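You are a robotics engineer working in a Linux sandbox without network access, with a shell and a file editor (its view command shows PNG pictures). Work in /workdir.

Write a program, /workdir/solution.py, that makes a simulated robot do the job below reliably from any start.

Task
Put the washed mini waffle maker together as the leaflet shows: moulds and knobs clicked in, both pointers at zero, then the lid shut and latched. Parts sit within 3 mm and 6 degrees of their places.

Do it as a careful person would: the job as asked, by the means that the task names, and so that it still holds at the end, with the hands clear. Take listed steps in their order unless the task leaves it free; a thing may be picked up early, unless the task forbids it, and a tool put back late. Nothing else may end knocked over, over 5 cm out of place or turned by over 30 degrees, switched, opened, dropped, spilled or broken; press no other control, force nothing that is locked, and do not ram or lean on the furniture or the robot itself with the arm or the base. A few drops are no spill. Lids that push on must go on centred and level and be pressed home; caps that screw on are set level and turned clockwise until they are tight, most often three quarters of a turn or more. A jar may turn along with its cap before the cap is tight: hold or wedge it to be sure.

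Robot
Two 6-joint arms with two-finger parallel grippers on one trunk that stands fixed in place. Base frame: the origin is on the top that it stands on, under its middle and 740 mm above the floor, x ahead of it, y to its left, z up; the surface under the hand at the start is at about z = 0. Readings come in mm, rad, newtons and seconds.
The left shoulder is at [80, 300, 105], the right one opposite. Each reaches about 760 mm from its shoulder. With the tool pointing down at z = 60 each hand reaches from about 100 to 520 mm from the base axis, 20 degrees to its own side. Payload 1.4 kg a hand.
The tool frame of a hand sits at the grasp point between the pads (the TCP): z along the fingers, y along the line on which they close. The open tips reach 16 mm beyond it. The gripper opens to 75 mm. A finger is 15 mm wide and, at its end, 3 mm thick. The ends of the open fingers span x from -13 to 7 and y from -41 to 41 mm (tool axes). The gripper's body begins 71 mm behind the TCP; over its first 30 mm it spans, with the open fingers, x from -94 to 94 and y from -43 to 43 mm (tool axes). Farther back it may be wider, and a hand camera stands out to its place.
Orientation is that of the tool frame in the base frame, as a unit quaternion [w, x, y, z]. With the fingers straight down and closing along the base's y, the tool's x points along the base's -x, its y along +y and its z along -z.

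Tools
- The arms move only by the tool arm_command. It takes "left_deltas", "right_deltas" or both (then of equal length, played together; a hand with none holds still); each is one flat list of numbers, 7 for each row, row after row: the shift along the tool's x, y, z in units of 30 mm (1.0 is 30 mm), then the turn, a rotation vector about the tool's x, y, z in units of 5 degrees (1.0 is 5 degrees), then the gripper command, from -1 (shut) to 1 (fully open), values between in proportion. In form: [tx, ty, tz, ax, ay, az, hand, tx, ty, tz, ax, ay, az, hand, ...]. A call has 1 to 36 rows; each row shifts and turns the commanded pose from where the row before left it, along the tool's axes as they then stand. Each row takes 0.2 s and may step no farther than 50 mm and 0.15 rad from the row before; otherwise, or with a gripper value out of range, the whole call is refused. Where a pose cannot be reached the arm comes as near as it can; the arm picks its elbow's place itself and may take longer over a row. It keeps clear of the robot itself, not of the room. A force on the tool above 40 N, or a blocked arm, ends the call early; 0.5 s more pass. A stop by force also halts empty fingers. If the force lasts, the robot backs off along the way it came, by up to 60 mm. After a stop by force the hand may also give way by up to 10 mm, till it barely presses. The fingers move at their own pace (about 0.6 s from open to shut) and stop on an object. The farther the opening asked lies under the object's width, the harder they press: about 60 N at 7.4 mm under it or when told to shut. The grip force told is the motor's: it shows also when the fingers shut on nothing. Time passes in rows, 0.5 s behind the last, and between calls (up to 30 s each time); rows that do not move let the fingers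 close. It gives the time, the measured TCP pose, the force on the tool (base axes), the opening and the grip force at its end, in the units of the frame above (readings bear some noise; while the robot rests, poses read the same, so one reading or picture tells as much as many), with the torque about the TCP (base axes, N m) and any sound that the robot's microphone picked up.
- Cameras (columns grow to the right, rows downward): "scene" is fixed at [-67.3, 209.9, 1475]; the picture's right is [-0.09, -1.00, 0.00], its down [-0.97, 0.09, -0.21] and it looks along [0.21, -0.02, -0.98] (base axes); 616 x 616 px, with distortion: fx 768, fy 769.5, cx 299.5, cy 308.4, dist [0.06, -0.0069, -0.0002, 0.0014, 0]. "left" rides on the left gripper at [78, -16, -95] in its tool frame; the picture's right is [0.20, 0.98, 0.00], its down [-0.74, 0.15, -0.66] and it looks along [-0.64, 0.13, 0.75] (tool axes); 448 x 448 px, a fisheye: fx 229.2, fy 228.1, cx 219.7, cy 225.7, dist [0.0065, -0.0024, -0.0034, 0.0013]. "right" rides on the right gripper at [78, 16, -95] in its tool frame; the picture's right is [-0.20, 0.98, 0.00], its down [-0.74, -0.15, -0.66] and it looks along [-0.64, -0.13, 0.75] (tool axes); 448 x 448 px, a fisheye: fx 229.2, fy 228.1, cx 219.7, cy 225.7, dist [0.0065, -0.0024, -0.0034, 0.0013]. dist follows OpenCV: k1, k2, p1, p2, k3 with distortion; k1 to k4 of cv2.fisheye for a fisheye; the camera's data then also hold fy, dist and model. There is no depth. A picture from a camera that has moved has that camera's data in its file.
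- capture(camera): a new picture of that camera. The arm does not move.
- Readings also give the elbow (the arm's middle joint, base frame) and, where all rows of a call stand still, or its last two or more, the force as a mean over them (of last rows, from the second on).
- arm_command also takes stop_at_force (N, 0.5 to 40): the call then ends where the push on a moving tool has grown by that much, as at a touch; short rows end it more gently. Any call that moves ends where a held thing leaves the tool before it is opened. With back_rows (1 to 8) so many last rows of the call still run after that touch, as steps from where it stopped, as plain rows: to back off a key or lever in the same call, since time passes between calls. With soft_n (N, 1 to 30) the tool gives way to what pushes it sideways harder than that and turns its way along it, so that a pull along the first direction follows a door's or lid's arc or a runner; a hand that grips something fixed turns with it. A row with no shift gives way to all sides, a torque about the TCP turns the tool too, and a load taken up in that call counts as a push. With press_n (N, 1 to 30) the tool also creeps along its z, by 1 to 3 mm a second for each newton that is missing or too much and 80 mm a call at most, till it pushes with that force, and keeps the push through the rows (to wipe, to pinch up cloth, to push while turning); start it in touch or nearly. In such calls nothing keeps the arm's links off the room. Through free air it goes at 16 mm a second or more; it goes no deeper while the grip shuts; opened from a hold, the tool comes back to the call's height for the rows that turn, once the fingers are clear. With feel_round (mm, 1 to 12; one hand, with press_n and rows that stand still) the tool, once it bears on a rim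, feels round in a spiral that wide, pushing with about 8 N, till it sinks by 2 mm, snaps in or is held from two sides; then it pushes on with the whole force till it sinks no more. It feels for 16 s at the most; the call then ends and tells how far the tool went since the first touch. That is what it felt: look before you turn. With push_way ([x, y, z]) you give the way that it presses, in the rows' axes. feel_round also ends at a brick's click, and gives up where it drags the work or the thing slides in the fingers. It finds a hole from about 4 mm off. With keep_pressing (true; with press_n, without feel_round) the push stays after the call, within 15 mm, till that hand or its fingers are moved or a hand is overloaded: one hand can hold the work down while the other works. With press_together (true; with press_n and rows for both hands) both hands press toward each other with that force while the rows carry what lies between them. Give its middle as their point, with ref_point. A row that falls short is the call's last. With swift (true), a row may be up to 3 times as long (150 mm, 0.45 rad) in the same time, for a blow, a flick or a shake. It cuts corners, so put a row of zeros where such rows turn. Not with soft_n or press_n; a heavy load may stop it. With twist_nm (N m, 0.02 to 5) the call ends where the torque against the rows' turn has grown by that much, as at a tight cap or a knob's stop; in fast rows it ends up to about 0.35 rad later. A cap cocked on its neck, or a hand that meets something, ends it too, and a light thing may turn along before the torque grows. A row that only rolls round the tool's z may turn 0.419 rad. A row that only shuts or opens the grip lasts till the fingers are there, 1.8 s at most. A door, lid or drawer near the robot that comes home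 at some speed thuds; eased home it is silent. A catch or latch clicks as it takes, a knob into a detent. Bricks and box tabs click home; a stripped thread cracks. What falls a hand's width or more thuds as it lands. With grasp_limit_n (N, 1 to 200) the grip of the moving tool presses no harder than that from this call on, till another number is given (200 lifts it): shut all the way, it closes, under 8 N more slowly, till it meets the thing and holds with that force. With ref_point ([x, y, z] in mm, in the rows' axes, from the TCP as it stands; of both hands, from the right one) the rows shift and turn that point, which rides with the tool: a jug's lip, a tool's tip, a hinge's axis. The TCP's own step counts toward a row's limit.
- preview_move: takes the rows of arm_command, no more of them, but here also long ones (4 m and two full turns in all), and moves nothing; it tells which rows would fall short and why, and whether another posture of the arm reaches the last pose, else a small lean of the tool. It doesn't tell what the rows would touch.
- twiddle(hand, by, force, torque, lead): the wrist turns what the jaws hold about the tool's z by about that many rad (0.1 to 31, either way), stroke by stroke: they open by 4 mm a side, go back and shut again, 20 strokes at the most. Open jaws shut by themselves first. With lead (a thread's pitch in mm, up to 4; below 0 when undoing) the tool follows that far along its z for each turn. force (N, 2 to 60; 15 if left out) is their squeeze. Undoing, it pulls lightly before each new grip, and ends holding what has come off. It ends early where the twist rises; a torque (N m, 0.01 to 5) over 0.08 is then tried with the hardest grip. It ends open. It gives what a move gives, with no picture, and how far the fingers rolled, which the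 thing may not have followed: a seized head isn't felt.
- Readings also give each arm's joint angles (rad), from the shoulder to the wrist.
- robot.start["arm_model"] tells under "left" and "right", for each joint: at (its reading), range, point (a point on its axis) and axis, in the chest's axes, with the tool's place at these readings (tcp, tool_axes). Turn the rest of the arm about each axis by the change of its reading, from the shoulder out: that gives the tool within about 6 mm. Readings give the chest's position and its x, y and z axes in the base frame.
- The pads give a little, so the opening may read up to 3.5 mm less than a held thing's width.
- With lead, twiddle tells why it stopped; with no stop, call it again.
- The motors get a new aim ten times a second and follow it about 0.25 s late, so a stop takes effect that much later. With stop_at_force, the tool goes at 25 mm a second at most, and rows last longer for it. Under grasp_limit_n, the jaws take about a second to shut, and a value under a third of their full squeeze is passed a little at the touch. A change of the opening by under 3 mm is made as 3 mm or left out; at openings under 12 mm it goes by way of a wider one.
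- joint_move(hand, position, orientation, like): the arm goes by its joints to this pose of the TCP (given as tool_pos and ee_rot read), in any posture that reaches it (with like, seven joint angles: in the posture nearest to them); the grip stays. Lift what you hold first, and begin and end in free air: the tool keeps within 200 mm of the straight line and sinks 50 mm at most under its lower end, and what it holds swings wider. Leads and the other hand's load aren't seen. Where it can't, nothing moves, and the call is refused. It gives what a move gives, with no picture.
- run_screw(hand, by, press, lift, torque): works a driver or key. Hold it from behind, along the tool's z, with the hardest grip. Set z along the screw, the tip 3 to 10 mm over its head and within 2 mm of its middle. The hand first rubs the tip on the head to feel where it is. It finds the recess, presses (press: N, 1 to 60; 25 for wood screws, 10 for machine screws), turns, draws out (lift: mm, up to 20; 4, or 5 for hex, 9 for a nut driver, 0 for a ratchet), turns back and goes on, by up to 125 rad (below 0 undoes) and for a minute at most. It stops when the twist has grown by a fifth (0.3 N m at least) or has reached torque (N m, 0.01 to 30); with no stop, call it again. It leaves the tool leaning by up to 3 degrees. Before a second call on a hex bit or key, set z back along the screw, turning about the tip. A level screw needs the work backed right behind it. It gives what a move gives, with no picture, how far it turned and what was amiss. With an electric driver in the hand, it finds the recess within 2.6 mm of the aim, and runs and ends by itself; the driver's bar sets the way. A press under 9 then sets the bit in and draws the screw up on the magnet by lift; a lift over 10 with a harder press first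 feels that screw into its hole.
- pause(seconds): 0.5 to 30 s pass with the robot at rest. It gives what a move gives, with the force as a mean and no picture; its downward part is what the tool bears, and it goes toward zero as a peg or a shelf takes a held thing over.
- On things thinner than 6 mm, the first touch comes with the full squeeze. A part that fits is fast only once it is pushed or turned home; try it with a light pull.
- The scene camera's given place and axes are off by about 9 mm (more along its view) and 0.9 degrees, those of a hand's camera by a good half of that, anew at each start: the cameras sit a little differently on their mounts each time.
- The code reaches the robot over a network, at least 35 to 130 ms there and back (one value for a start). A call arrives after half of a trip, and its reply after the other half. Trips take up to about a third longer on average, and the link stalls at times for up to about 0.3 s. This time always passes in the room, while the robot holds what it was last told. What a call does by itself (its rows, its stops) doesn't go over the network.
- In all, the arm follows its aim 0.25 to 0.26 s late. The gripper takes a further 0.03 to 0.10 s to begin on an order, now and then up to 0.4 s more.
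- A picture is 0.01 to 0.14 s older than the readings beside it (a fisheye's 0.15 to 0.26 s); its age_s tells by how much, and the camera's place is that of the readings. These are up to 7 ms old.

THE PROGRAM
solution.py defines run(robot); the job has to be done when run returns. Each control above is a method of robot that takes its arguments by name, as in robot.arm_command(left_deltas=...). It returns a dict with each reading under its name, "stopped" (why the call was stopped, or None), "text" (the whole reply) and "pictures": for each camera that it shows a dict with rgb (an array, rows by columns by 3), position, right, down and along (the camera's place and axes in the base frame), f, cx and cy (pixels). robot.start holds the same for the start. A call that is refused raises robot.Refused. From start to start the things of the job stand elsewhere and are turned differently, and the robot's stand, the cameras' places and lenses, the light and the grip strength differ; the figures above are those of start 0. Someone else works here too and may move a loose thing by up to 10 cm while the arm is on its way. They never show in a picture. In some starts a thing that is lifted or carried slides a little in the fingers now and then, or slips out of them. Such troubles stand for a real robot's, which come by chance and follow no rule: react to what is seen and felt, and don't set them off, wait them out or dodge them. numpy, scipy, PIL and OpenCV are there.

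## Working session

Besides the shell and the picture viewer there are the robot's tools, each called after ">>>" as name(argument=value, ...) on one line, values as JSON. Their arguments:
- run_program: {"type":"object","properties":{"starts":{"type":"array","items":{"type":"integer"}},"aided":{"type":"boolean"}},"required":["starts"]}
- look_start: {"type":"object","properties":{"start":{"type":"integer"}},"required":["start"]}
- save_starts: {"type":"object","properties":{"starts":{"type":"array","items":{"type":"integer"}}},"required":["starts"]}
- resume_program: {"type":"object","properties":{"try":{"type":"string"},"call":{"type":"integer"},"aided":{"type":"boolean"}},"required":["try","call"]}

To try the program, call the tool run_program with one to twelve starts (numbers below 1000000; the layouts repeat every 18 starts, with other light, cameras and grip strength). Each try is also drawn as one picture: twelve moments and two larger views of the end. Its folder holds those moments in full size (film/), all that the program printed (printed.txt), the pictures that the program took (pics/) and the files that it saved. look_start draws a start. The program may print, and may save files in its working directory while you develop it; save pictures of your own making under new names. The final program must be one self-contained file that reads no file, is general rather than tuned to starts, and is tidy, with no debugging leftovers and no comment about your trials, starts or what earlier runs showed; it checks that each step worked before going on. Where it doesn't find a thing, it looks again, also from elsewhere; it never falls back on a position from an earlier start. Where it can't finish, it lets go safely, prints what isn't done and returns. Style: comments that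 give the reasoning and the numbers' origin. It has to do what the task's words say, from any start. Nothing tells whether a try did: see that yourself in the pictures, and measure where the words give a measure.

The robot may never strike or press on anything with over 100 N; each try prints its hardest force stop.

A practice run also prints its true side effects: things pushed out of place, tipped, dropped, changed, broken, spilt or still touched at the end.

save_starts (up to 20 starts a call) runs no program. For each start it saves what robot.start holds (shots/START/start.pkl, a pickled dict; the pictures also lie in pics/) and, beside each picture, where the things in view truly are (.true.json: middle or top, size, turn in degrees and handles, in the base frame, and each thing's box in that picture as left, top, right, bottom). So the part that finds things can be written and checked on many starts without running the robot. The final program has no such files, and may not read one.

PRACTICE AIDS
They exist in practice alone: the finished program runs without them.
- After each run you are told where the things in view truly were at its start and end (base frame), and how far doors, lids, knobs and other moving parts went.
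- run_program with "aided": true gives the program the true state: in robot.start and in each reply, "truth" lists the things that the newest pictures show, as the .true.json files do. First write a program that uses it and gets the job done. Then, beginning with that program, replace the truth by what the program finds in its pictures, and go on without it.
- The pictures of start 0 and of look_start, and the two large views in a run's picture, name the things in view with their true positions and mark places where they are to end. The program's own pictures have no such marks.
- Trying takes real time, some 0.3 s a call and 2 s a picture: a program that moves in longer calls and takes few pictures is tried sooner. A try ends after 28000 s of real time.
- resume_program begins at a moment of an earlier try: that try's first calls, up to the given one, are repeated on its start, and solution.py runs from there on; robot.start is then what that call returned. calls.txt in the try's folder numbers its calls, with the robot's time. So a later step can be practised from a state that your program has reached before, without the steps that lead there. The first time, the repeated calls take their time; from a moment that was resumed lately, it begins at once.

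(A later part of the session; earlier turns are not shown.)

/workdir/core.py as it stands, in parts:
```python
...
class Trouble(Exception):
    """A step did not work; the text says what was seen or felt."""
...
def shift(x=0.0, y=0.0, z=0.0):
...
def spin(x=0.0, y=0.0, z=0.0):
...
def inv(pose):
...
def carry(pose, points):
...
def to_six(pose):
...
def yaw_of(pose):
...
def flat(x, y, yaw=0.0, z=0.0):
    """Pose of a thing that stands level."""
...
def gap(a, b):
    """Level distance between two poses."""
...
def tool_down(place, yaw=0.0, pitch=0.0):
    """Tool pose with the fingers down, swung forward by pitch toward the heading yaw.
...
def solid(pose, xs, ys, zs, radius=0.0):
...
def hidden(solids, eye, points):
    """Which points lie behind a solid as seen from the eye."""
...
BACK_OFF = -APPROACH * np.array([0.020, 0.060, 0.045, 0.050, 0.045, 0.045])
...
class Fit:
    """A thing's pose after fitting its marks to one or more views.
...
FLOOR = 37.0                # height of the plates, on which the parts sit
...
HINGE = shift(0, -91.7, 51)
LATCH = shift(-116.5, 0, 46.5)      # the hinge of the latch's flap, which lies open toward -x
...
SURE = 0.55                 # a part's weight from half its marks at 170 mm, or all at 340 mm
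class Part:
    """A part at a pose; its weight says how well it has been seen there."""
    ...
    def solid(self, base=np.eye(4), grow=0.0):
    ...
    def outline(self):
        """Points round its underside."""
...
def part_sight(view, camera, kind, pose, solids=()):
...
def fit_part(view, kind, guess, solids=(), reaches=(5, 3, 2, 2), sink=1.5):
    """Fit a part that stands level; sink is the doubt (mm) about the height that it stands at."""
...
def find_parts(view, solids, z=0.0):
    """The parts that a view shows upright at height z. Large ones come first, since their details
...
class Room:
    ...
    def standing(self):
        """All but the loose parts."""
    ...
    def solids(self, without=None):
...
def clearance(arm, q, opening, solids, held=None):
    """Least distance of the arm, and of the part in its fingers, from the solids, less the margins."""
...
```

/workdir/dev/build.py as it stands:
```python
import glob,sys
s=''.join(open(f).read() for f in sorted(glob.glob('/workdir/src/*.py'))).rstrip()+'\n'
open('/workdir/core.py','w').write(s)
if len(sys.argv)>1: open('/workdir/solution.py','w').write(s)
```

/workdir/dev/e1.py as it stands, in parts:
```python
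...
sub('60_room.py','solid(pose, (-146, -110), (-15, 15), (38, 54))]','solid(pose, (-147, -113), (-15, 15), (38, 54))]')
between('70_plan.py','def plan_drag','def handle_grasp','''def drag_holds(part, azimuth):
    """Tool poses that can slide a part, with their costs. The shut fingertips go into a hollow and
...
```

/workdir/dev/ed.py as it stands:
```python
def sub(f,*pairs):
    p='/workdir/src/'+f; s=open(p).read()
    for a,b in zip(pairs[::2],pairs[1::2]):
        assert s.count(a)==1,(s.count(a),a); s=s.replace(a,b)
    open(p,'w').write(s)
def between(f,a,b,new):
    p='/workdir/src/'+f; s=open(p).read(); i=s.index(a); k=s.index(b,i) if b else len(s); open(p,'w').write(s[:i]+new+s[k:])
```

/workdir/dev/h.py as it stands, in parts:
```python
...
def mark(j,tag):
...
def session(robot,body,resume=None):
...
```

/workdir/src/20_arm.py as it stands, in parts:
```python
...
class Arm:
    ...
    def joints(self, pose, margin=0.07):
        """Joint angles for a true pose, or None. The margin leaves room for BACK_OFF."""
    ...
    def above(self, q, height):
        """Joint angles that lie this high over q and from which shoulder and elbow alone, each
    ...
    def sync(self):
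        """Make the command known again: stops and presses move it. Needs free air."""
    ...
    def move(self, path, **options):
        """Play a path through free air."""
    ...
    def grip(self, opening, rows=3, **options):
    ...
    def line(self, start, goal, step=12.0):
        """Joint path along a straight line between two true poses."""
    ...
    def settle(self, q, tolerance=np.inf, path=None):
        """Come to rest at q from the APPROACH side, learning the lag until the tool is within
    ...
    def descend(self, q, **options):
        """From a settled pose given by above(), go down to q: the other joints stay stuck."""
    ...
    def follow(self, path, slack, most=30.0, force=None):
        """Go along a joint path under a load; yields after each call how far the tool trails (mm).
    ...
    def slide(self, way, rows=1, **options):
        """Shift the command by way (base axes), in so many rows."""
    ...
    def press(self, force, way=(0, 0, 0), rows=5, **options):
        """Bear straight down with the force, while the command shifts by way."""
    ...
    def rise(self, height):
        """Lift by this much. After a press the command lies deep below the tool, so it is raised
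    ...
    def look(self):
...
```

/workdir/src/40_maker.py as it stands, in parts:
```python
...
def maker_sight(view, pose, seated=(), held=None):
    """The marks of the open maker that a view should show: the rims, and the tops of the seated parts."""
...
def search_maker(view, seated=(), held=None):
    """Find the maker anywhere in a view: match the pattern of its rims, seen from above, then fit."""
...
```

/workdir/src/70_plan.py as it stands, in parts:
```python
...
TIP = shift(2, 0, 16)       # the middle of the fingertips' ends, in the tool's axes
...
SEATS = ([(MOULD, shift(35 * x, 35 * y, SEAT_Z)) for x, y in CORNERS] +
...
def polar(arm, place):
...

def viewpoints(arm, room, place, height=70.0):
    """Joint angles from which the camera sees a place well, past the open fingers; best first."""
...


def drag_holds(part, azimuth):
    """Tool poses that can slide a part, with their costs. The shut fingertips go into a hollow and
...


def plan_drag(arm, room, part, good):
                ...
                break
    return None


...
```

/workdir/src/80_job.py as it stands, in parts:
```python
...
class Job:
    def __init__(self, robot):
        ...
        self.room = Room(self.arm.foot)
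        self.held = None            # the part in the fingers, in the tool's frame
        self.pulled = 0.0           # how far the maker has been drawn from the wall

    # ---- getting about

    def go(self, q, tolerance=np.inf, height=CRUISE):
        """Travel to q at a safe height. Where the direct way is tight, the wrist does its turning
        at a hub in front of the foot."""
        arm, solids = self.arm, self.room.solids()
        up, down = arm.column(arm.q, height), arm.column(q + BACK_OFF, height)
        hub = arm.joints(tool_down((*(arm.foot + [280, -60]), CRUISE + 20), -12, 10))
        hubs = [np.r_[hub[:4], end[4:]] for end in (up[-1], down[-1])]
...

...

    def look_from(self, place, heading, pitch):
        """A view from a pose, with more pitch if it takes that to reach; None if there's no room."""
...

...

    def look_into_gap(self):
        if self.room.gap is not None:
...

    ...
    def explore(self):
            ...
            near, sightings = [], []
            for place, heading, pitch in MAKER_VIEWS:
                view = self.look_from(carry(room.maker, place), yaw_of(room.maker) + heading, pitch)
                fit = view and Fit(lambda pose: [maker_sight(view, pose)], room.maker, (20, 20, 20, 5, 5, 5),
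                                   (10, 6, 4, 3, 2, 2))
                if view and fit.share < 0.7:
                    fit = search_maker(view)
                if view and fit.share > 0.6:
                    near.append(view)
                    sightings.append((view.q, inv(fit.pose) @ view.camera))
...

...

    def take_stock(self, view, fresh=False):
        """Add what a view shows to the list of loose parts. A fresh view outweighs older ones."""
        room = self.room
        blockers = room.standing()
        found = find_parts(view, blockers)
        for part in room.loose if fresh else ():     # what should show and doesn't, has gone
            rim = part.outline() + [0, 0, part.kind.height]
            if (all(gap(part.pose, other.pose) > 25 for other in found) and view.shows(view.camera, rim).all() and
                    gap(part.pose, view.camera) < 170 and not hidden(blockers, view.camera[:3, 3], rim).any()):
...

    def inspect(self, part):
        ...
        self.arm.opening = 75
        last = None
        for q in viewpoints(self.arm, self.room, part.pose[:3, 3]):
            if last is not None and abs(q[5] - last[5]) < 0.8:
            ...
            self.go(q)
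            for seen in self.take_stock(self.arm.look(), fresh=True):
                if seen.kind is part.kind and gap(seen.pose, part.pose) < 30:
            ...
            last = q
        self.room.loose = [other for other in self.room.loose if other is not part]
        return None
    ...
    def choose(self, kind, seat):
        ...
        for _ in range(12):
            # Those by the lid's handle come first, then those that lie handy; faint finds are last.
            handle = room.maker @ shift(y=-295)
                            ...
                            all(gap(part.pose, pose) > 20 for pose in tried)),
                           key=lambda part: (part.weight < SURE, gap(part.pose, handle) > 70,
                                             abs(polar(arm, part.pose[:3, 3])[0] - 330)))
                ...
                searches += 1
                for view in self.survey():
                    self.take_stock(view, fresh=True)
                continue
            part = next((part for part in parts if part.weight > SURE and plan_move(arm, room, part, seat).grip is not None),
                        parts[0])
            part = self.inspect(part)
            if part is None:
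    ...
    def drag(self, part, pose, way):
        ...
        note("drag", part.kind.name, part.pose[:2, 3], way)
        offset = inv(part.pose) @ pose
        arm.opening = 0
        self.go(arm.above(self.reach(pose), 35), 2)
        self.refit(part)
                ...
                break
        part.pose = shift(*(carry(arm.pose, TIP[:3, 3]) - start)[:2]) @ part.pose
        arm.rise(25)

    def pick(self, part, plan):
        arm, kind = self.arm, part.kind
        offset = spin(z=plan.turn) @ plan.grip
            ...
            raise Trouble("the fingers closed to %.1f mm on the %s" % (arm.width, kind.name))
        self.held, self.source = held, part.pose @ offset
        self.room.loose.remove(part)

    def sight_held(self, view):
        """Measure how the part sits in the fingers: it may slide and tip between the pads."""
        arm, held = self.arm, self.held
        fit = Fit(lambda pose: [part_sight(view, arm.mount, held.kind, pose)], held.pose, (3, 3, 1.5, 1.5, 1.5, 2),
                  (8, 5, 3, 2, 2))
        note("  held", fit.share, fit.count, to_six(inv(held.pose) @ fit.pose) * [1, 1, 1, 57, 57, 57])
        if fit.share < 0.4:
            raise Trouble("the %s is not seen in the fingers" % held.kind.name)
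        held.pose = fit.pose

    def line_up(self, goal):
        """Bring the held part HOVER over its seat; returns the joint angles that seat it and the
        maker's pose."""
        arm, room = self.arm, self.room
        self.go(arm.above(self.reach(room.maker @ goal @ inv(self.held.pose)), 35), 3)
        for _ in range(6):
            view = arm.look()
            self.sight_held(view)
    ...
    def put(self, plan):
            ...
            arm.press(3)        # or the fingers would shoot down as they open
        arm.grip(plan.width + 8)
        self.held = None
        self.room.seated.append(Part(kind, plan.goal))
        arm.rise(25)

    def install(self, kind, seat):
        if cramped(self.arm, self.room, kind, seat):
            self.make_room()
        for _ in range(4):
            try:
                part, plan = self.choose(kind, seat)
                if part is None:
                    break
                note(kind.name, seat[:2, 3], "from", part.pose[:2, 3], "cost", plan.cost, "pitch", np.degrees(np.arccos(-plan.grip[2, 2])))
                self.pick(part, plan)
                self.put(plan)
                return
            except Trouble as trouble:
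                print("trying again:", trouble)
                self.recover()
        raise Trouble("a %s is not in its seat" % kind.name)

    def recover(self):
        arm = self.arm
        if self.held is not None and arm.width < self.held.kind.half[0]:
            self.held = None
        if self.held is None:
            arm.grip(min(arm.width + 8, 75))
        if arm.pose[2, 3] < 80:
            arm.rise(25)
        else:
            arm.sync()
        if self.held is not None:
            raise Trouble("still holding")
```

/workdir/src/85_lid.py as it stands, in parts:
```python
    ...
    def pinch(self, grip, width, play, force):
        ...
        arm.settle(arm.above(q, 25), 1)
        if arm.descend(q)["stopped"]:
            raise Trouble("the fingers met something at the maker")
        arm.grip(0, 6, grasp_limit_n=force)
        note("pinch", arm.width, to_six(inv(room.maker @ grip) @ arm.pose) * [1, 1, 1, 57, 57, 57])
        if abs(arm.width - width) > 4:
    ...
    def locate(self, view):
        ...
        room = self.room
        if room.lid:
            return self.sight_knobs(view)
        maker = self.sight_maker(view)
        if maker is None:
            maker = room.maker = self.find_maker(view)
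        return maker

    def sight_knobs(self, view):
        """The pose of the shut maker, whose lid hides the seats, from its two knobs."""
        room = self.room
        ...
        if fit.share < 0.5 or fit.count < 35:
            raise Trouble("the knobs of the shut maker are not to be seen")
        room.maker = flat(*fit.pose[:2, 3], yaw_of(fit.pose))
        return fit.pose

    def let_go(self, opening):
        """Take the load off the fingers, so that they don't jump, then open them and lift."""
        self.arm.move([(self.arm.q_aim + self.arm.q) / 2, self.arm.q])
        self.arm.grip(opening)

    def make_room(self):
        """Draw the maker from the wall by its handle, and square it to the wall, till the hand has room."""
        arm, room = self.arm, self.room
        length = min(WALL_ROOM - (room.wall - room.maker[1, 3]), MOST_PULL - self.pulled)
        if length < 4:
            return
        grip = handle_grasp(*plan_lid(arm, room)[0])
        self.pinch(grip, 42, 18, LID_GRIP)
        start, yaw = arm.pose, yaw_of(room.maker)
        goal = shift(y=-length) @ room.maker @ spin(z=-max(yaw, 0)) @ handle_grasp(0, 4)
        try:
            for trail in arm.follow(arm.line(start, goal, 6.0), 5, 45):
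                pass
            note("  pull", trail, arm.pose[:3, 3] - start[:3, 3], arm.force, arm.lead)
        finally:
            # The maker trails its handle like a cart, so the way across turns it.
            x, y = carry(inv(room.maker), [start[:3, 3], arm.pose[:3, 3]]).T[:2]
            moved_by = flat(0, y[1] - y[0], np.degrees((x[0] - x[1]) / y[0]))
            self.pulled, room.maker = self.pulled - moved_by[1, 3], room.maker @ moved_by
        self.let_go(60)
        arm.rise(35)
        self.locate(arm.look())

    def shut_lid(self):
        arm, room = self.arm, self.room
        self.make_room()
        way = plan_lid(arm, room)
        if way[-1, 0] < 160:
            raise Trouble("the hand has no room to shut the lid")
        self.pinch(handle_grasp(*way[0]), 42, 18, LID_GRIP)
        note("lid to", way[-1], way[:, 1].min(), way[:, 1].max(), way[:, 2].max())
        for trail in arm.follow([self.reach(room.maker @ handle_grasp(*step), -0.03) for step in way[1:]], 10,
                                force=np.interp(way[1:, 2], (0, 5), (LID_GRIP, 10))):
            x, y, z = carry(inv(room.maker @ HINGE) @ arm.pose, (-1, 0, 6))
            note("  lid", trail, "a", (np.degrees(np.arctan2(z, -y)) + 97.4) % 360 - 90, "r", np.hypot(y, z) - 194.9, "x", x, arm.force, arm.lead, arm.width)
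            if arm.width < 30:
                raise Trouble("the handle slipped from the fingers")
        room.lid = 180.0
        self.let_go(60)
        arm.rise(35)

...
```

```bash
cd /workdir; cat > dev/e2.py <<'E'
from ed import *
sub('80_job.py','''        self.held = None            # the part in the fingers, in the tool's frame
''','''        self.held = None            # the part in the fingers, in the tool's frame
        self.source = None          # where it was taken from
        self.flap, self.latched = 0.0, False
''','''        offset = inv(part.pose) @ pose
        arm.opening = 0
''','''        offset = inv(part.pose) @ pose
        opening = arm.opening = 2 * part.kind.half[0] + 12 if part.kind.round else 0
''','''        arm.descend(q)
        start, length = carry''','''        arm.descend(q)
        if opening:
            arm.grip(0, 6, grasp_limit_n=GENTLE)
        start, length = carry''','''        part.pose = shift(*(carry(arm.pose, TIP[:3, 3]) - start)[:2]) @ part.pose
        arm.rise(25)
''','''        part.pose = shift(*(carry(arm.pose, TIP[:3, 3]) - start)[:2]) @ part.pose
        if opening:
            self.let_go(opening)
        arm.rise(25)
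''','self.held, self.source = held, part.pose @ offset','self.held, self.source = held, part.pose @ spin(z=plan.turn)',
'''    def look_from(self''','''    def let_go(self, opening):
        """Take the load off the fingers, so that they don't jump, then open them."""
        self.arm.move([(self.arm.q_aim + self.arm.q) / 2, self.arm.q])
        self.arm.grip(opening)

    def look_from(self''',
'''    def take_stock(self, view, fresh=False):
        """Add what a view shows to the list of loose parts. A fresh view outweighs older ones."""
        room = self.room
        blockers = room.standing()
        found = find_parts(view, blockers)
        for part in room.loose if fresh else ():     # what should show and doesn't, has gone
            rim = part.outline() + [0, 0, part.kind.height]
            if (all(''','''    def strays(self, view):
        """Parts that lie on the maker but are not known to be seated: on the rims, or on other parts."""
        room, found = self.room, []
        for z in (FLOOR + 2, FLOOR + 14):
            for part in find_parts(view, room.standing(), z):
                x, y, _ = carry(inv(room.maker), part.pose[:3, 3])
                known = [room.maker @ other.pose for other in room.seated if other.kind is part.kind]
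                if (-160 < x < 110 and -270 < y < 85 and
                        all(gap(part.pose, pose) > 12 for pose in known + [other.pose for other in found])):
                    found.append(part)
        return found

    def take_stock(self, view, fresh=False, on_maker=False):
        """Add what a view shows to the list of loose parts. A fresh view outweighs older ones."""
        room = self.room
        blockers = room.standing()
        found = find_parts(view, blockers) + (self.strays(view) if on_maker else [])
        for part in room.loose if fresh else ():     # what should show and doesn't, has gone
            rim = part.outline() + [0, 0, part.kind.height]
            if (part.pose[2, 3] < 20 and all(''',
'self.take_stock(self.arm.look(), fresh=True):','self.take_stock(self.arm.look(), True, part.pose[2, 3] > 20):',
'''                for view in self.survey():
                    self.take_stock(view, fresh=True)
                continue
''','''                for view in self.survey():
                    self.take_stock(view, fresh=True)
                for view in self.maker_views():
                    self.take_stock(view, fresh=True, on_maker=True)
                continue
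''','''            # Those by the lid's handle come first, then those that lie handy; faint finds are last.''',
'''            # Those on the maker or by its handle come first, then those that lie handy; faint finds are last.''',
'''key=lambda part: (part.weight < SURE, gap(part.pose, handle) > 70,''','''key=lambda part: (part.weight < SURE, part.pose[2, 3] < 20, gap(part.pose, handle) > 70,''',
'''    def look_into_gap(self):''','''    def maker_views(self):
        """Views of the maker from several sides."""
        for place, heading, pitch in MAKER_VIEWS:
            view = self.look_from(carry(self.room.maker, place), yaw_of(self.room.maker) + heading, pitch)
            if view:
                yield view

    def look_into_gap(self):''',
'''            for place, heading, pitch in MAKER_VIEWS:
                view = self.look_from(carry(room.maker, place), yaw_of(room.maker) + heading, pitch)
                fit = view and Fit(lambda pose: [maker_sight(view, pose)], room.maker, (20, 20, 20, 5, 5, 5),
                                   (10, 6, 4, 3, 2, 2))
                if view and fit.share < 0.7:
                    fit = search_maker(view)
                if view and fit.share > 0.6:
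''','''            for view in self.maker_views():
                fit = Fit(lambda pose: [maker_sight(view, pose)], room.maker, (20, 20, 20, 5, 5, 5), (10, 6, 4, 3, 2, 2))
                if fit.share < 0.7:
                    fit = search_maker(view)
                if fit.share > 0.6:
''')
between('80_job.py','    def sight_held','    def line_up','''    def sight_held(self, view):
        """Measure how the part sits in the fingers: it may slide and tip between the pads."""
        arm, held = self.arm, self.held

        def fit_from(guess, spread):
            return Fit(lambda pose: [part_sight(view, arm.mount, held.kind, pose)], guess, spread, (8, 5, 3, 2, 2))

        fit = fit_from(held.pose, (3, 3, 1.5, 1.5, 1.5, 2))
        if fit.share < 0.6:
            fit = max([fit] + [fit_from(shift(x, 0, z) @ held.pose, (4, 4, 3, 6, 6, 6))
                               for x in (-6, 0, 6) for z in (-3, 0, 4)], key=lambda fit: fit.count)
        note("  held", fit.share, fit.count, to_six(inv(held.pose) @ fit.pose) * [1, 1, 1, 57, 57, 57])
        if fit.share < 0.4:
            raise Trouble("the %s is not seen in the fingers" % held.kind.name)
        held.pose = fit.pose

''')
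between('80_job.py','''        arm.grip(plan.width + 8)
        self.held = None''',None,'''        arm.grip(plan.width + 8)
        self.held = None
        arm.rise(25)

    def sits(self, view, part):
        """Whether a view shows a part in its seat. The fit holds it at the seat's height, so a part
        that rides on the rim seems shifted; the limits are well inside the task's 3 mm and 6 degrees."""
        room = self.room
        maker = self.sight_maker(view)
        if maker is None:
            return False
        others = [other.solid(maker) for other in room.seated if other is not part]
        fit = fit_part(view, part.kind, maker @ part.pose, np.reshape(others, (-1, 16)), sink=0.3)
        off = inv(maker @ part.pose) @ fit.pose
        note("  sits", part.kind.name, fit.share, fit.count, off[:2, 3], yaw_of(off))
        return fit.share > 0.5 and fit.count > 7 and gap(off, np.eye(4)) < 2 and abs(yaw_of(off)) < 4.5

    def second_look(self, part):
        """Whether a part is seen in its seat from one of two other places."""
        self.arm.opening = 75
        for q in viewpoints(self.arm, self.room, (self.room.maker @ part.pose)[:3, 3], 2):
            self.go(q)
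            view = self.arm.look()
            self.locate(view)
            if self.sits(view, part):
                return True
        return False

    def put_back(self):
        """Set the held part down where it was taken from."""
        arm, held = self.arm, self.held
        q = self.reach(self.source @ inv(held.pose), 0.0)
        self.go(arm.above(q, 25), 2)
        arm.descend(arm.above(q, 4))
        arm.press(3)
        arm.grip(min(arm.width + 12, 75))
        self.held = None
        self.room.loose.append(Part(held.kind, self.source, 1.0))
        arm.rise(25)

    def recover(self):
        """After a trouble, get the hand free and empty. If a part has slipped out, look for it."""
        arm, lost = self.arm, None
        if self.held is not None:
            arm.grip(0)
            if arm.width < self.held.kind.half[0]:
                lost, self.held = carry(arm.pose, self.held.pose[:3, 3]), None
        if self.held is None:
            arm.grip(min(arm.width + 10, 75))
        if arm.pose[2, 3] < CRUISE - 15:
            arm.rise(25)
        else:
            arm.sync()
        if self.held is not None:
            self.put_back()
        if lost is not None:
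            note("LOST at", lost, carry(inv(self.room.maker), lost))
            arm.opening = 75
            for q in viewpoints(arm, self.room, lost * [1, 1, 0] + [0, 0, 40], 2):
                self.go(q)
                self.take_stock(arm.look(), fresh=True, on_maker=True)

    def install(self, kind, seat):
        """Fill one seat, with further tries after a trouble."""
        troubled = False
        for _ in range(6):
            try:
                if troubled:
                    self.recover()
                troubled = False
                if cramped(self.arm, self.room, kind, seat):
                    self.make_room()
                part, plan = self.choose(kind, seat)
                if part is None:
                    break
                note(kind.name, seat[:2, 3], "from", part.pose[:2, 3], "cost", plan.cost, "pitch", np.degrees(np.arccos(-plan.grip[2, 2])))
                self.pick(part, plan)
                self.put(plan)
                part = Part(kind, plan.goal)
                if self.sits(self.arm.look(), part) or self.second_look(part):
                    self.room.seated.append(part)
                    return
                self.take_stock(self.arm.look(), fresh=True, on_maker=True)
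                raise Trouble("the %s is not seen in its seat" % kind.name)
            except Trouble as trouble:
                print("Trying again:", trouble)
                note("TROUBLE", trouble)
                troubled = True
        raise Trouble("a %s could not be put into its seat" % kind.name)

    def empty_seats(self):
        return [(kind, seat) for kind, seat in SEATS if all(gap(seat, part.pose) > 5 for part in self.room.seated)]

    def review(self):
        """Look over all the seated parts once more, and strike off those that have left their seats."""
        self.arm.opening = 75
        doubtful = list(self.room.seated)
        for view in self.maker_views():
            self.locate(view)
            doubtful = [part for part in doubtful if not self.sits(view, part)]
            if not doubtful:
                return
        for part in doubtful:
            if not self.second_look(part):
                self.room.seated.remove(part)

    def assemble(self):
        for _ in range(3):
            for kind, seat in self.empty_seats():
                self.install(kind, seat)
            self.review()
            if not self.empty_seats():
                return
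        raise Trouble("not all parts stay in their seats")

''')
between('80_job.py','''        last = None
        for q in viewpoints''','''        self.room.loose = [other for other in self.room.loose if other is not part]''','''        for q in viewpoints(self.arm, self.room, part.pose[:3, 3], 2):
            self.go(q)
            for seen in self.take_stock(self.arm.look(), fresh=True, on_maker=part.pose[2, 3] > 20):
                if seen.kind is part.kind and gap(seen.pose, part.pose) < 30:
                    return seen
''')
between('70_plan.py','def viewpoints','def drag_holds','''def viewpoints(arm, room, place, count):
    """Up to so many joint angles from which the camera sees a place well, past the open fingers,
    each from another side; best first."""
    solids, (radius, azimuth) = room.solids(), polar(arm, place)
    aim = carry(flat(*arm.foot, azimuth), (max(radius, 165), 0, 0))     # the hand can't come nearer to its foot
    blockers, rolls = room.standing(), []
    for short, swing, pitch in itertools.product((0, 50, 100, 160), (0, -35, 35, -70, 70, -100, 100), (5, 20, -15)):
        pose = flat(*aim[:2], azimuth + swing, place[2]) @ tool_down((-short - 10, 0, 70 + short / 3), 0, pitch)
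        q = arm.joints(pose)
        if (q is not None and all(abs(q[5] - roll) > 0.8 for roll in rolls) and
                min(clearance(arm, at, 75, solids) for at in (q, q + BACK_OFF)) > 8 and
                not hidden(blockers, carry(pose, arm.mount[:3, 3]), place[None] + [0, 0, 20])[0]):
            yield q
            rolls.append(q[5])
            if len(rolls) == count:
                return


''')
between('85_lid.py','    def let_go','    def make_room','')
between('85_lid.py','    def make_room',None,'''    def make_room(self):
        """Draw the maker from the wall by its handle, and square it to the wall, till the hand has room."""
        arm, room = self.arm, self.room
        length = min(WALL_ROOM - (room.wall - room.maker[1, 3]), MOST_PULL - self.pulled)
        if length < 4:
            return
        self.pinch(handle_grasp(*plan_lid(arm, room)[0]), 42, 18, LID_GRIP)
        start, maker = arm.pose, shift(y=-length) @ room.maker @ spin(z=-max(yaw_of(room.maker), 0))
        goals = [maker @ handle_grasp(0, 4, skew) for skew in range(0, 27, 2)]
        goal = next((goal for goal in goals if arm.joints(goal, 0.04) is not None), goals[-1])
        try:
            for trail in arm.follow(arm.line(start, goal, 6.0), 5, 45):
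                note("  pull", trail, arm.pose[:3, 3] - start[:3, 3], arm.force)
        finally:
            # The maker trails its handle like a cart, so the way across turns it.
            x, y = carry(inv(room.maker), [start[:3, 3], arm.pose[:3, 3]]).T[:2]
            moved_by = flat(0, y[1] - y[0], np.degrees((x[0] - x[1]) / y[0]))
            self.pulled, room.maker = self.pulled - moved_by[1, 3], room.maker @ moved_by
        self.let_go(60)
        arm.rise(35)
        self.locate(arm.look())

    def swing_lid(self):
        arm, room = self.arm, self.room
        way = plan_lid(arm, room)
        if way[-1, 0] < 150:
            raise Trouble("the hand has no room to shut the lid")
        self.pinch(handle_grasp(*way[0]), 42, 18, LID_GRIP)
        note("lid to", way[-1], way[:, 1].min(), way[:, 1].max(), way[:, 2].max())
        # Pads that stand askew twist the handle, so they squeeze less there.
        for trail in arm.follow([self.reach(room.maker @ handle_grasp(*step), -0.03) for step in way[1:]], 10,
                                force=np.interp(way[1:, 2], (0, 5), (LID_GRIP, 10))):
            x, y, z = carry(inv(room.maker @ HINGE) @ arm.pose, (-1, 0, 6))
            note("  lid", trail, "a", (np.degrees(np.arctan2(z, -y)) + 97.4) % 360 - 90, "r", np.hypot(y, z) - 194.9, "x", x, arm.force, arm.width)
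            room.lid = 180.0 * (y > 0)      # where it falls if it gets away
            if arm.width < 30:
                raise Trouble("the handle slipped from the fingers")
        if way[-1, 0] > 174:
            arm.press(3)
        self.let_go(60)
        arm.rise(35)

    def look_at_front(self):
        """Find the maker by its knobs, and see whether the lid hides the base's seats."""
        arm, room = self.arm, self.room
        arm.opening = 75
        for place, heading in (((-140, 10, 130), 80), ((-150, -20, 150), 45), ((-180, -30, 170), 20)):
            view = self.look_from(carry(room.maker, place), yaw_of(room.maker) + heading, 10)
            if view and self.sight_knobs(view) is not None:
                room.lid = 180.0 if self.sight_maker(view) is None else 0.0
                return
        raise Trouble("the maker's knobs are not to be seen")

    def lift_flap(self):
        """Raise the latch's flap by its sides, till the fingers would meet the lid."""
        arm, room = self.arm, self.room
        # Near its own foot the arm has no room for the camera behind the fingers, unless it turns aside.
        choice = first_clear(arm, room, flap_grasp, (0, 55), itertools.product((0, -8, -16, -24, -30), (25, 32, 18)), 42)
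        note("flap", choice)
        self.pinch(flap_grasp(self.flap, *choice), 30, 12, 30)
        angles = np.arange(56, self.flap, -8)[::-1]
        for trail in arm.follow([self.reach(room.maker @ flap_grasp(angle, *choice)) for angle in angles], 4, 55):
            x, y, z = carry(inv(room.maker @ LATCH) @ arm.pose, (2, 0, 10))
            note("  flap", trail, "a", np.degrees(np.arctan2(z, -x)) - 4.6, "r", np.hypot(x, z) - 25.1, "y", y, arm.force, arm.width)
            if arm.width < 24:
                raise Trouble("the latch's flap slipped from the fingers")
            self.flap = max(np.degrees(np.arctan2(z, -x)) - 5, 0)
        self.let_go(44)
        arm.rise(30)

    def push_flap(self):
        """Push the flap upright with the side of the shut fingers. Its catch resists over the last
        8 degrees, so the fingers aim beyond upright and the push grows till it clicks."""
        arm, room = self.arm, self.room
        choice = first_clear(arm, room, flap_push, (40, 90), itertools.product((90, -90, -70, 70, -50, 50), (14, 22)), 0)
        first = shift(-7) @ flap_push(40, *choice)
        arm.opening = 0
        self.go(arm.above(self.reach(room.maker @ first), 35), 3)
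        q = self.reach(self.locate(arm.look()) @ first)
        arm.settle(arm.above(q, 25), 1.5)
        arm.descend(q)
        poses = [flap_push(angle, *choice) for angle in range(40, 90, 8)] + [shift(8) @ flap_push(90, *choice)] * 9
        clicks = arm.clicks
        for trail in arm.follow([self.reach(room.maker @ pose) for pose in poses], 3, 95):
            note("  push", trail, carry(inv(room.maker) @ arm.pose @ inv(flap_push(90, *choice)), (-118, 0, 77)), np.degrees(np.arcsin((inv(room.maker) @ arm.pose)[0, 2])), arm.force)
            if self.latched or np.linalg.norm(arm.force) > 33:      # the robot stops at 40 N
                break
            self.latched = arm.clicks > clicks                      # one more push takes it right home
        self.latched = arm.clicks > clicks
        self.let_go(0)
        arm.slide(room.maker[:3, 0] * -20, 3)
        arm.rise(30)

    def close(self):
        """Shut the lid and latch it; each round begins with what the last look has shown."""
        room, troubled = self.room, False
        for _ in range(7):
            try:
                if troubled:
                    self.recover()
                    self.look_at_front()
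                troubled = False
                if not room.lid:
                    self.make_room()
                    self.swing_lid()
                    self.look_at_front()
                elif self.flap < 35:
                    self.lift_flap()
                else:
                    self.push_flap()
                    if self.latched:
                        return
                    self.flap = 0.0
                    raise Trouble("the latch did not click")
            except Trouble as trouble:
                print("Trying again:", trouble)
                note("TROUBLE", trouble)
                troubled = True
        raise Trouble("the lid could not be shut and latched")

    # ---- the end

    def withdraw(self):
        """Let go of anything held, and take the hand away from the maker."""
        self.recover()
        self.arm.opening = 75
        self.go(self.reach(tool_down((*(self.arm.foot + [250, -130]), 150), -25, 0)))

    def undone(self):
        missing = [kind.name for kind, _ in self.empty_seats()]
        return (["%s (%d) not seated" % (name, missing.count(name)) for name in dict.fromkeys(missing)] +
                ["lid not shut"] * (not self.room.lid) + ["lid not latched"] * (not self.latched))


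def run(robot):
    job = Job(robot)
    for steps in ((job.explore, job.assemble, job.close), (job.withdraw,)):
        try:
            for step in steps:
                step()
        except Trouble as trouble:
            print("Stopped:", trouble)
    print("Not done: " + ", ".join(job.undone()) if job.undone() else "Done: all parts seated, lid shut and latched.")
''')
sub('85_lid.py','''        if room.lid:
            return self.sight_knobs(view)
        maker = self.sight_maker(view)
        if maker is None:
            maker = room.maker = self.find_maker(view)
        return maker
''','''        maker = self.sight_knobs(view) if room.lid else self.sight_maker(view)
        if maker is None and room.lid:
            raise Trouble("the knobs of the shut maker are not where they were")
        if maker is None:
            maker = room.maker = self.find_maker(view)
        return maker
''','''            raise Trouble("the knobs of the shut maker are not to be seen")
''','''            return None
''','''"""The pose of the shut maker, whose lid hides the seats, from its two knobs."""''','''"""The maker's pose from its two knobs, which the shut lid doesn't hide, or None."""''')
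E
cd dev; python e2.py; cd ..; python dev/build.py; python -c "import core"; grep -n "def pinch" -A22 src/85_lid.py
```

```text
3:    def pinch(self, grip, width, play, force):
4-        """Take hold of the maker with the tool at this pose in its frame."""
5-        arm, room = self.arm, self.room
6-        arm.opening = width + play
7-        self.go(arm.above(self.reach(room.maker @ grip), 35), 3)
8-        for _ in range(3):
9-            before = room.maker
10-            q = self.reach(self.locate(arm.look()) @ grip)
11-            if gap(before @ grip, room.maker @ grip) < 10:
12-                break
13-            self.go(arm.above(q, 35), 3)
14-        arm.settle(arm.above(q, 25), 1)
15-        if arm.descend(q)["stopped"]:
16-            raise Trouble("the fingers met something at the maker")
17-        arm.grip(0, 6, grasp_limit_n=force)
18-        note("pinch", arm.width, to_six(inv(room.maker @ grip) @ arm.pose) * [1, 1, 1, 57, 57, 57])
19-        if abs(arm.width - width) > 4:
20-            raise Trouble("the fingers closed to %.1f mm on the maker, not to %d" % (arm.width, width))
21-
22-    def locate(self, view):
23-        """The maker's pose from a close view; if it isn't where it was, it is searched for."""
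24-        room = self.room
25-        maker = self.sight_knobs(view) if room.lid else self.sight_maker(view)
```

```bash
cd /workdir; cat > dev/e3.py <<'E'
from ed import *
sub('80_job.py','def go(self, q, tolerance=np.inf, height=CRUISE):','def go(self, q, tolerance=np.inf):',
'''        arm, solids = self.arm, self.room.solids()
        up, down''','''        arm, solids = self.arm, self.room.solids()
        height = CRUISE + 35 * bool(self.room.lid)      # the shut lid stands 101 mm high
        up, down''',
'def sits(self, view, part):','def sits(self, view, parts):',
'''"""Whether a view shows a part in its seat. The fit holds it at the seat's height, so a part
        that rides''','''"""Those of the parts that a view shows in their seats. The fit keeps the seat's height, so a part
        that rides''')
between('80_job.py','''        room = self.room
        maker = self.sight_maker(view)
        if maker is None:
            return False''','    def put_back','''        maker, good = self.locate(view), []
        for part in parts:
            others = [other.solid(maker) for other in self.room.seated if other is not part]
            fit = fit_part(view, part.kind, maker @ part.pose, np.reshape(others, (-1, 16)), sink=0.3)
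            off = inv(maker @ part.pose) @ fit.pose
            note("  sits", part.kind.name, fit.share, fit.count, off[:2, 3], yaw_of(off))
            if fit.share > 0.5 and fit.count > 7 and gap(off, np.eye(4)) < 2 and abs(yaw_of(off)) < 4.5:
                good.append(part)
        return good

    def second_look(self, part):
        """Whether a part is seen in its seat from one of two other places."""
        self.arm.opening = 75
        for q in viewpoints(self.arm, self.room, (self.room.maker @ part.pose)[:3, 3], 2):
            self.go(q)
            if self.sits(self.arm.look(), [part]):
                return True
        return False

''')
sub('80_job.py','self.sits(self.arm.look(), part) or','self.sits(self.arm.look(), [part]) or',
'''            self.locate(view)
            doubtful = [part for part in doubtful if not self.sits(view, part)]
''','''            good = self.sits(view, doubtful)
            doubtful = [part for part in doubtful if part not in good]
''')
sub('85_lid.py','''        self.latched = arm.clicks > clicks
        self.let_go(0)
        arm.slide(room.maker[:3, 0] * -20, 3)
        arm.rise(30)
''','''        self.latched = arm.clicks > clicks
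        self.flap = 80.0 if self.latched or np.linalg.norm(arm.force) > 10 else 0.0     # else it wasn't in the way
        self.let_go(0)
        arm.slide(room.maker[:3, 0] * -20, 3)
        arm.rise(30)
        if not self.latched:
            raise Trouble("the latch did not click")
''','''                    if self.latched:
                        return
                    self.flap = 0.0
                    raise Trouble("the latch did not click")
''','''                    return
''')
E
cd dev; python e3.py; cd ..; python dev/build.py; cat >> dev/h.py <<'E'
_inst=Job.install
def inst(j,k,s): _inst(j,k,s); mark(j,k.name)
Job.install=inst
def whole(j):
    try:
        if j.room.maker is None: j.explore(); mark(j,'x')
        if not j.room.lid: j.assemble(); mark(j,'all')
        j.close(); mark(j,'closed')
        T=tool_down((0,0,0),82,50); c=carry(T,j.arm.mount[:3,3]); T=shift(*(np.array([-122,-85,125])-c))@T
        q=j.arm.joints(j.room.maker@T)
        if q is not None and clearance(j.arm,q,75,j.room.solids())>0: j.arm.opening=75; j.go(q); j.arm.look()
    except Trouble as t: print('Stopped:',t)
    j.withdraw(); print('undone',j.undone())
E
cat > solution.py <<'E'
import sys; sys.path.insert(0,'/workdir/dev')
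from h import *
def run(robot): session(robot,whole)
E
```

```text
(no output)
```

>>> run_program(starts=[36,43,42,51], aided=true)

```text
start 36: the program ran to its end; ended at 1291 s after 592 calls; force stops 0; side effects: none; picture: runs/033_start36/film.png
truly, at the start (base frame, mm): mini waffle maker middle [382.0, 513.0, 28.0], turned -92.0 degrees; drip trough middle [260.0, 326.0, 8.0], turned -91.0 degrees; drip trough middle [153.0, 271.0, 8.0], turned -58.0 degrees; corner cup middle [180.0, 443.0, 8.0], turned -62.0 degrees; corner cup middle [256.0, 239.0, 8.0], turned -72.0 degrees; corner cup middle [358.0, 185.0, 8.0], turned -87.0 degrees; corner cup middle [485.0, 183.0, 8.0], turned -100.0 degrees; mini mould middle [132.0, 112.0, 7.0], turned -80.0 degrees; mini mould middle [239.0, 34.0, 7.0], turned -120.0 degrees; mini mould middle [416.0, 185.0, 7.0], turned -95.0 degrees; mini mould middle [339.0, 13.0, 7.0], turned -100.0 degrees; mini mould middle [380.0, 90.0, 7.0], turned -81.0 degrees; mini mould middle [418.0, 4.0, 7.0], turned -90.0 degrees; mini mould middle [532.0, 89.0, 7.0], turned -96.0 degrees; mini mould middle [520.0, 10.0, 7.0], turned -98.0 degrees; heat knob middle [312.0, 207.0, 9.0], turned -92.0 degrees
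truly, at the end (base frame, mm): mini waffle maker middle [382.0, 516.0, 28.0], turned -89.0 degrees; drip trough middle [489.0, 526.0, 44.0], turned -88.0 degrees; drip trough middle [195.0, 237.0, 11.0], turned -70.0 degrees; corner cup middle [180.0, 443.0, 8.0], turned -62.0 degrees; corner cup middle [256.0, 239.0, 8.0], turned -72.0 degrees; corner cup middle [358.0, 185.0, 8.0], turned -87.0 degrees; corner cup middle [485.0, 183.0, 8.0], turned -100.0 degrees; mini mould middle [444.0, 307.0, 43.0], turned 1.0 degrees; mini mould middle [441.0, 491.0, 43.0], turned -89.0 degrees; mini mould middle [440.0, 561.0, 43.0], turned 0.0 degrees; mini mould middle [371.0, 489.0, 43.0], turned -89.0 degrees; mini mould middle [370.0, 559.0, 43.0], turned 1.0 degrees; mini mould middle [443.0, 377.0, 43.0], turned -88.0 degrees; mini mould middle [373.0, 375.0, 43.0], turned 1.0 degrees; mini mould middle [374.0, 305.0, 43.0], turned -88.0 degrees; heat knob middle [312.0, 207.0, 9.0], turned -92.0 degrees
Trying again: the arm does not reach (421, 570, 63)
Trying again: the arm does not reach (448, 487, 66)
Stopped: a drip trough could not be put into its seat
undone ['drip trough (1) not seated', 'corner cup (4) not seated', 'heat knob (1) not seated', 'timer knob (1) not seated', 'lid not shut', 'lid not latched']
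real 1364 cpu 124 pics 129

start 43: the program ran to its end; ended at 1732 s after 797 calls; force stops 0; side effects: none; picture: runs/033_start43/film.png
truly, at the start (base frame, mm): mini waffle maker middle [354.0, 390.0, 28.0], turned -81.0 degrees; drip trough middle [267.0, 227.0, 8.0], turned -90.0 degrees; drip trough middle [266.0, 131.0, 8.0], turned -96.0 degrees; corner cup middle [173.0, 211.0, 8.0], turned -67.0 degrees; corner cup middle [200.0, 114.0, 8.0], turned -92.0 degrees; corner cup middle [327.0, 80.0, 8.0], turned -68.0 degrees; corner cup middle [495.0, 82.0, 8.0], turned -100.0 degrees; mini mould middle [149.0, 14.0, 7.0], turned -92.0 degrees; mini mould middle [146.0, -82.0, 7.0], turned -103.0 degrees; mini mould middle [254.0, -40.0, 7.0], turned -61.0 degrees; mini mould middle [338.0, -56.0, 7.0], turned -104.0 degrees; mini mould middle [425.0, -12.0, 7.0], turned -81.0 degrees; mini mould middle [418.0, -96.0, 7.0], turned -90.0 degrees; mini mould middle [576.0, -35.0, 7.0], turned -90.0 degrees; mini mould middle [491.0, -96.0, 7.0], turned -87.0 degrees; heat knob middle [215.0, 36.0, 9.0], turned -57.0 degrees
truly, at the end (base frame, mm): mini waffle maker middle [355.0, 390.0, 28.0], turned -81.0 degrees; drip trough middle [458.0, 415.0, 45.0], turned -81.0 degrees; drip trough middle [294.0, 389.0, 44.0], turned 99.0 degrees; corner cup middle [451.0, 473.0, 44.0], turned -88.0 degrees; corner cup middle [304.0, 332.0, 44.0], turned -65.0 degrees; corner cup middle [469.0, 358.0, 44.0], turned 47.0 degrees; corner cup middle [284.0, 446.0, 44.0], turned -29.0 degrees; mini mould middle [406.0, 443.0, 43.0], turned 9.0 degrees; mini mould middle [337.0, 432.0, 43.0], turned 9.0 degrees; mini mould middle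 [417.0, 374.0, 43.0], turned 10.0 degrees; mini mould middle [348.0, 362.0, 43.0], turned -80.0 degrees; mini mould middle [435.0, 261.0, 43.0], turned 10.0 degrees; mini mould middle [446.0, 192.0, 43.0], turned 9.0 degrees; mini mould middle [377.0, 181.0, 43.0], turned 9.0 degrees; mini mould middle [366.0, 250.0, 43.0], turned 10.0 degrees; heat knob middle [241.0, 428.0, 46.0], turned -80.0 degrees
Trying again: the mould is not seen under the hand
Trying again: the left arm was stopped: stopped in row 8 (left hand): the held thing left the tool; the commanded pose is now the measured one
Trying again: the corner cup is not seen under the hand
Trying again: the arm does not reach (442, 474, 58)
Trying again: the corner cup is not seen under the hand
Trying again: the fingers closed to 47.0 mm on the maker, not to 42
Trying again: the fingers closed to 47.0 mm on the maker, not to 42
Trying again: the fingers closed to 47.0 mm on the maker, not to 42
Trying again: the fingers closed to 46.6 mm on the maker, not to 42
Trying again: the fingers closed to 47.0 mm on the maker, not to 42
Trying again: the fingers closed to 47.0 mm on the maker, not to 42
Trying again: the fingers closed to 46.8 mm on the maker, not to 42
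Stopped: the lid could not be shut and latched
undone ['lid not shut', 'lid not latched']
real 1707 cpu 164 pics 181

start 42: the program ran to its end; ended at 1027 s after 427 calls; force stops 0; side effects: none; picture: runs/033_start42/film.png
truly, at the start (base frame, mm): mini waffle maker middle [382.0, 488.0, 28.0], turned -92.0 degrees; drip trough middle [185.0, 434.0, 8.0], turned -89.0 degrees; drip trough middle [146.0, 312.0, 8.0], turned -88.0 degrees; corner cup middle [226.0, 325.0, 8.0], turned -70.0 degrees; corner cup middle [163.0, 203.0, 8.0], turned -56.0 degrees; corner cup middle [257.0, 243.0, 8.0], turned -62.0 degrees; corner cup middle [485.0, 194.0, 8.0], turned -94.0 degrees; mini mould middle [264.0, 93.0, 7.0], turned -90.0 degrees; mini mould middle [132.0, 120.0, 7.0], turned -101.0 degrees; mini mould middle [409.0, 163.0, 7.0], turned -99.0 degrees; mini mould middle [327.0, 10.0, 7.0], turned -82.0 degrees; mini mould middle [383.0, 86.0, 7.0], turned -94.0 degrees; mini mould middle [415.0, 8.0, 7.0], turned -93.0 degrees; mini mould middle [495.0, 99.0, 7.0], turned -87.0 degrees; mini mould middle [584.0, 63.0, 7.0], turned -76.0 degrees; heat knob middle [229.0, 187.0, 9.0], turned -72.0 degrees
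truly, at the end (base frame, mm): mini waffle maker middle [382.0, 488.0, 28.0], turned -92.0 degrees; drip trough middle [489.0, 494.0, 44.0], turned -92.0 degrees; drip trough middle [146.0, 312.0, 8.0], turned -88.0 degrees; corner cup middle [226.0, 325.0, 8.0], turned -70.0 degrees; corner cup middle [163.0, 203.0, 8.0], turned -56.0 degrees; corner cup middle [257.0, 243.0, 8.0], turned -62.0 degrees; mini mould middle [372.0, 532.0, 43.0], turned -2.0 degrees; mini mould middle [366.0, 348.0, 43.0], turned 88.0 degrees; mini mould middle [442.0, 530.0, 43.0], turned -2.0 degrees; mini mould middle [370.0, 462.0, 43.0], turned -1.0 degrees; mini mould middle [440.0, 460.0, 43.0], turned -1.0 degrees; mini mould middle [436.0, 346.0, 43.0], turned -2.0 degrees; mini mould middle [434.0, 276.0, 43.0], turned -92.0 degrees; mini mould middle [364.0, 278.0, 43.0], turned -1.0 degrees; heat knob middle [229.0, 187.0, 9.0], turned -72.0 degrees; timer knob middle [279.0, 150.0, 9.0], turned -83.0 degrees
Trying again: the fingers closed to 0.0 mm on the mould
Trying again: the left arm was stopped: stopped in row 8 (left hand): the held thing left the tool; the commanded pose is now the measured one
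Trying again: the fingers closed to 0.0 mm on the drip trough
Stopped: a drip trough could not be put into its seat
undone ['drip trough (1) not seated', 'corner cup (4) not seated', 'heat knob (1) not seated', 'timer knob (1) not seated', 'lid not shut', 'lid not latched']
real 1082 cpu 162 pics 119

start 51: the program ran to its end; ended at 1368 s after 608 calls; force stops 0; side effects: none; picture: runs/033_start51/film.png
truly, at the start (base frame, mm): mini waffle maker middle [352.0, 510.0, 28.0], turned -84.0 degrees; drip trough middle [263.0, 247.0, 8.0], turned -92.0 degrees; corner cup middle [162.0, 310.0, 8.0], turned -57.0 degrees; corner cup middle [326.0, 122.0, 8.0], turned -110.0 degrees; corner cup middle [473.0, 158.0, 8.0], turned -74.0 degrees; mini mould middle [156.0, 132.0, 7.0], turned -91.0 degrees; mini mould middle [216.0, 8.0, 7.0], turned -55.0 degrees; mini mould middle [400.0, 195.0, 7.0], turned -110.0 degrees; mini mould middle [315.0, 41.0, 7.0], turned -99.0 degrees; mini mould middle [421.0, 90.0, 7.0], turned -96.0 degrees; mini mould middle [409.0, 3.0, 7.0], turned -81.0 degrees; mini mould middle [509.0, 79.0, 7.0], turned -85.0 degrees; mini mould middle [612.0, 3.0, 7.0], turned -119.0 degrees; heat knob middle [154.0, 250.0, 9.0], turned -119.0 degrees; timer knob middle [251.0, 146.0, 9.0], turned -119.0 degrees; waffle maker lid middle [393.0, 337.0, 20.0], turned to 180.0 degrees (shut 0.0, open 180.0)
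truly, at the end (base frame, mm): mini waffle maker middle [354.0, 541.0, 28.0], turned -90.0 degrees; drip trough middle [462.0, 549.0, 44.0], turned -90.0 degrees; drip trough middle [261.0, 247.0, 8.0], turned -90.0 degrees; corner cup middle [175.0, 386.0, 8.0], turned -84.0 degrees; corner cup middle [162.0, 310.0, 8.0], turned -57.0 degrees; corner cup middle [325.0, 122.0, 8.0], turned -110.0 degrees; corner cup middle [473.0, 158.0, 8.0], turned -74.0 degrees; mini mould middle [343.0, 515.0, 43.0], turned 0.0 degrees; mini mould middle [414.0, 584.0, 43.0], turned 0.0 degrees; mini mould middle [343.0, 401.0, 43.0], turned -90.0 degrees; mini mould middle [344.0, 585.0, 43.0], turned -90.0 degrees; mini mould middle [413.0, 514.0, 43.0], turned -91.0 degrees; mini mould middle [413.0, 400.0, 43.0], turned 0.0 degrees; mini mould middle [413.0, 330.0, 43.0], turned -90.0 degrees; mini mould middle [343.0, 331.0, 43.0], turned -90.0 degrees; heat knob middle [154.0, 250.0, 9.0], turned -119.0 degrees
truly, parts that move: waffle maker lid turns from 0 (shut) to 180 (open) degrees: 180 at the start, 167.9 to 180 on the way, 180 at the end; lid latch turns from 0 (shut) to 90 (open) degrees: 90 at the start, 90 to 90 on the way, 90 at the end
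Trying again: the left arm was stopped: stopped in row 10 (left hand): the held thing left the tool; the commanded pose is now the measured one
Trying again: the mould does not come to rest over its seat
Trying again: the drip trough is not seen under the hand
Stopped: a drip trough could not be put into its seat
Traceback (most recent call last):
  File "/workdir/dev/h.py", line 43, in session
    try: body(j)
         ~~~~^^^
  File "/workdir/dev/h.py", line 58, in whole
    j.withdraw(); print('undone',j.undone())
    ~~~~~~~~~~^^
  File "/workdir/core.py", line 1826, in withdraw
    self.go(self.reach(tool_down((*(self.arm.foot + [250, -130]), 150), -25, 0)))
            ~~~~~~~~~~^^^^^^^^^^^^^^^^^^^^^^^^^^^^^^^^^^^^^^^^^^^^^^^^^^^^^^^^^^
  File "/workdir/core.py", line 1248, in reach
    raise Trouble("the arm does not reach (%.0f, %.0f, %.0f)" % tuple(pose[:3, 3]))
core.Trouble: the arm does not reach (310, 170, 150)

real 1511 cpu 193 pics 144
```

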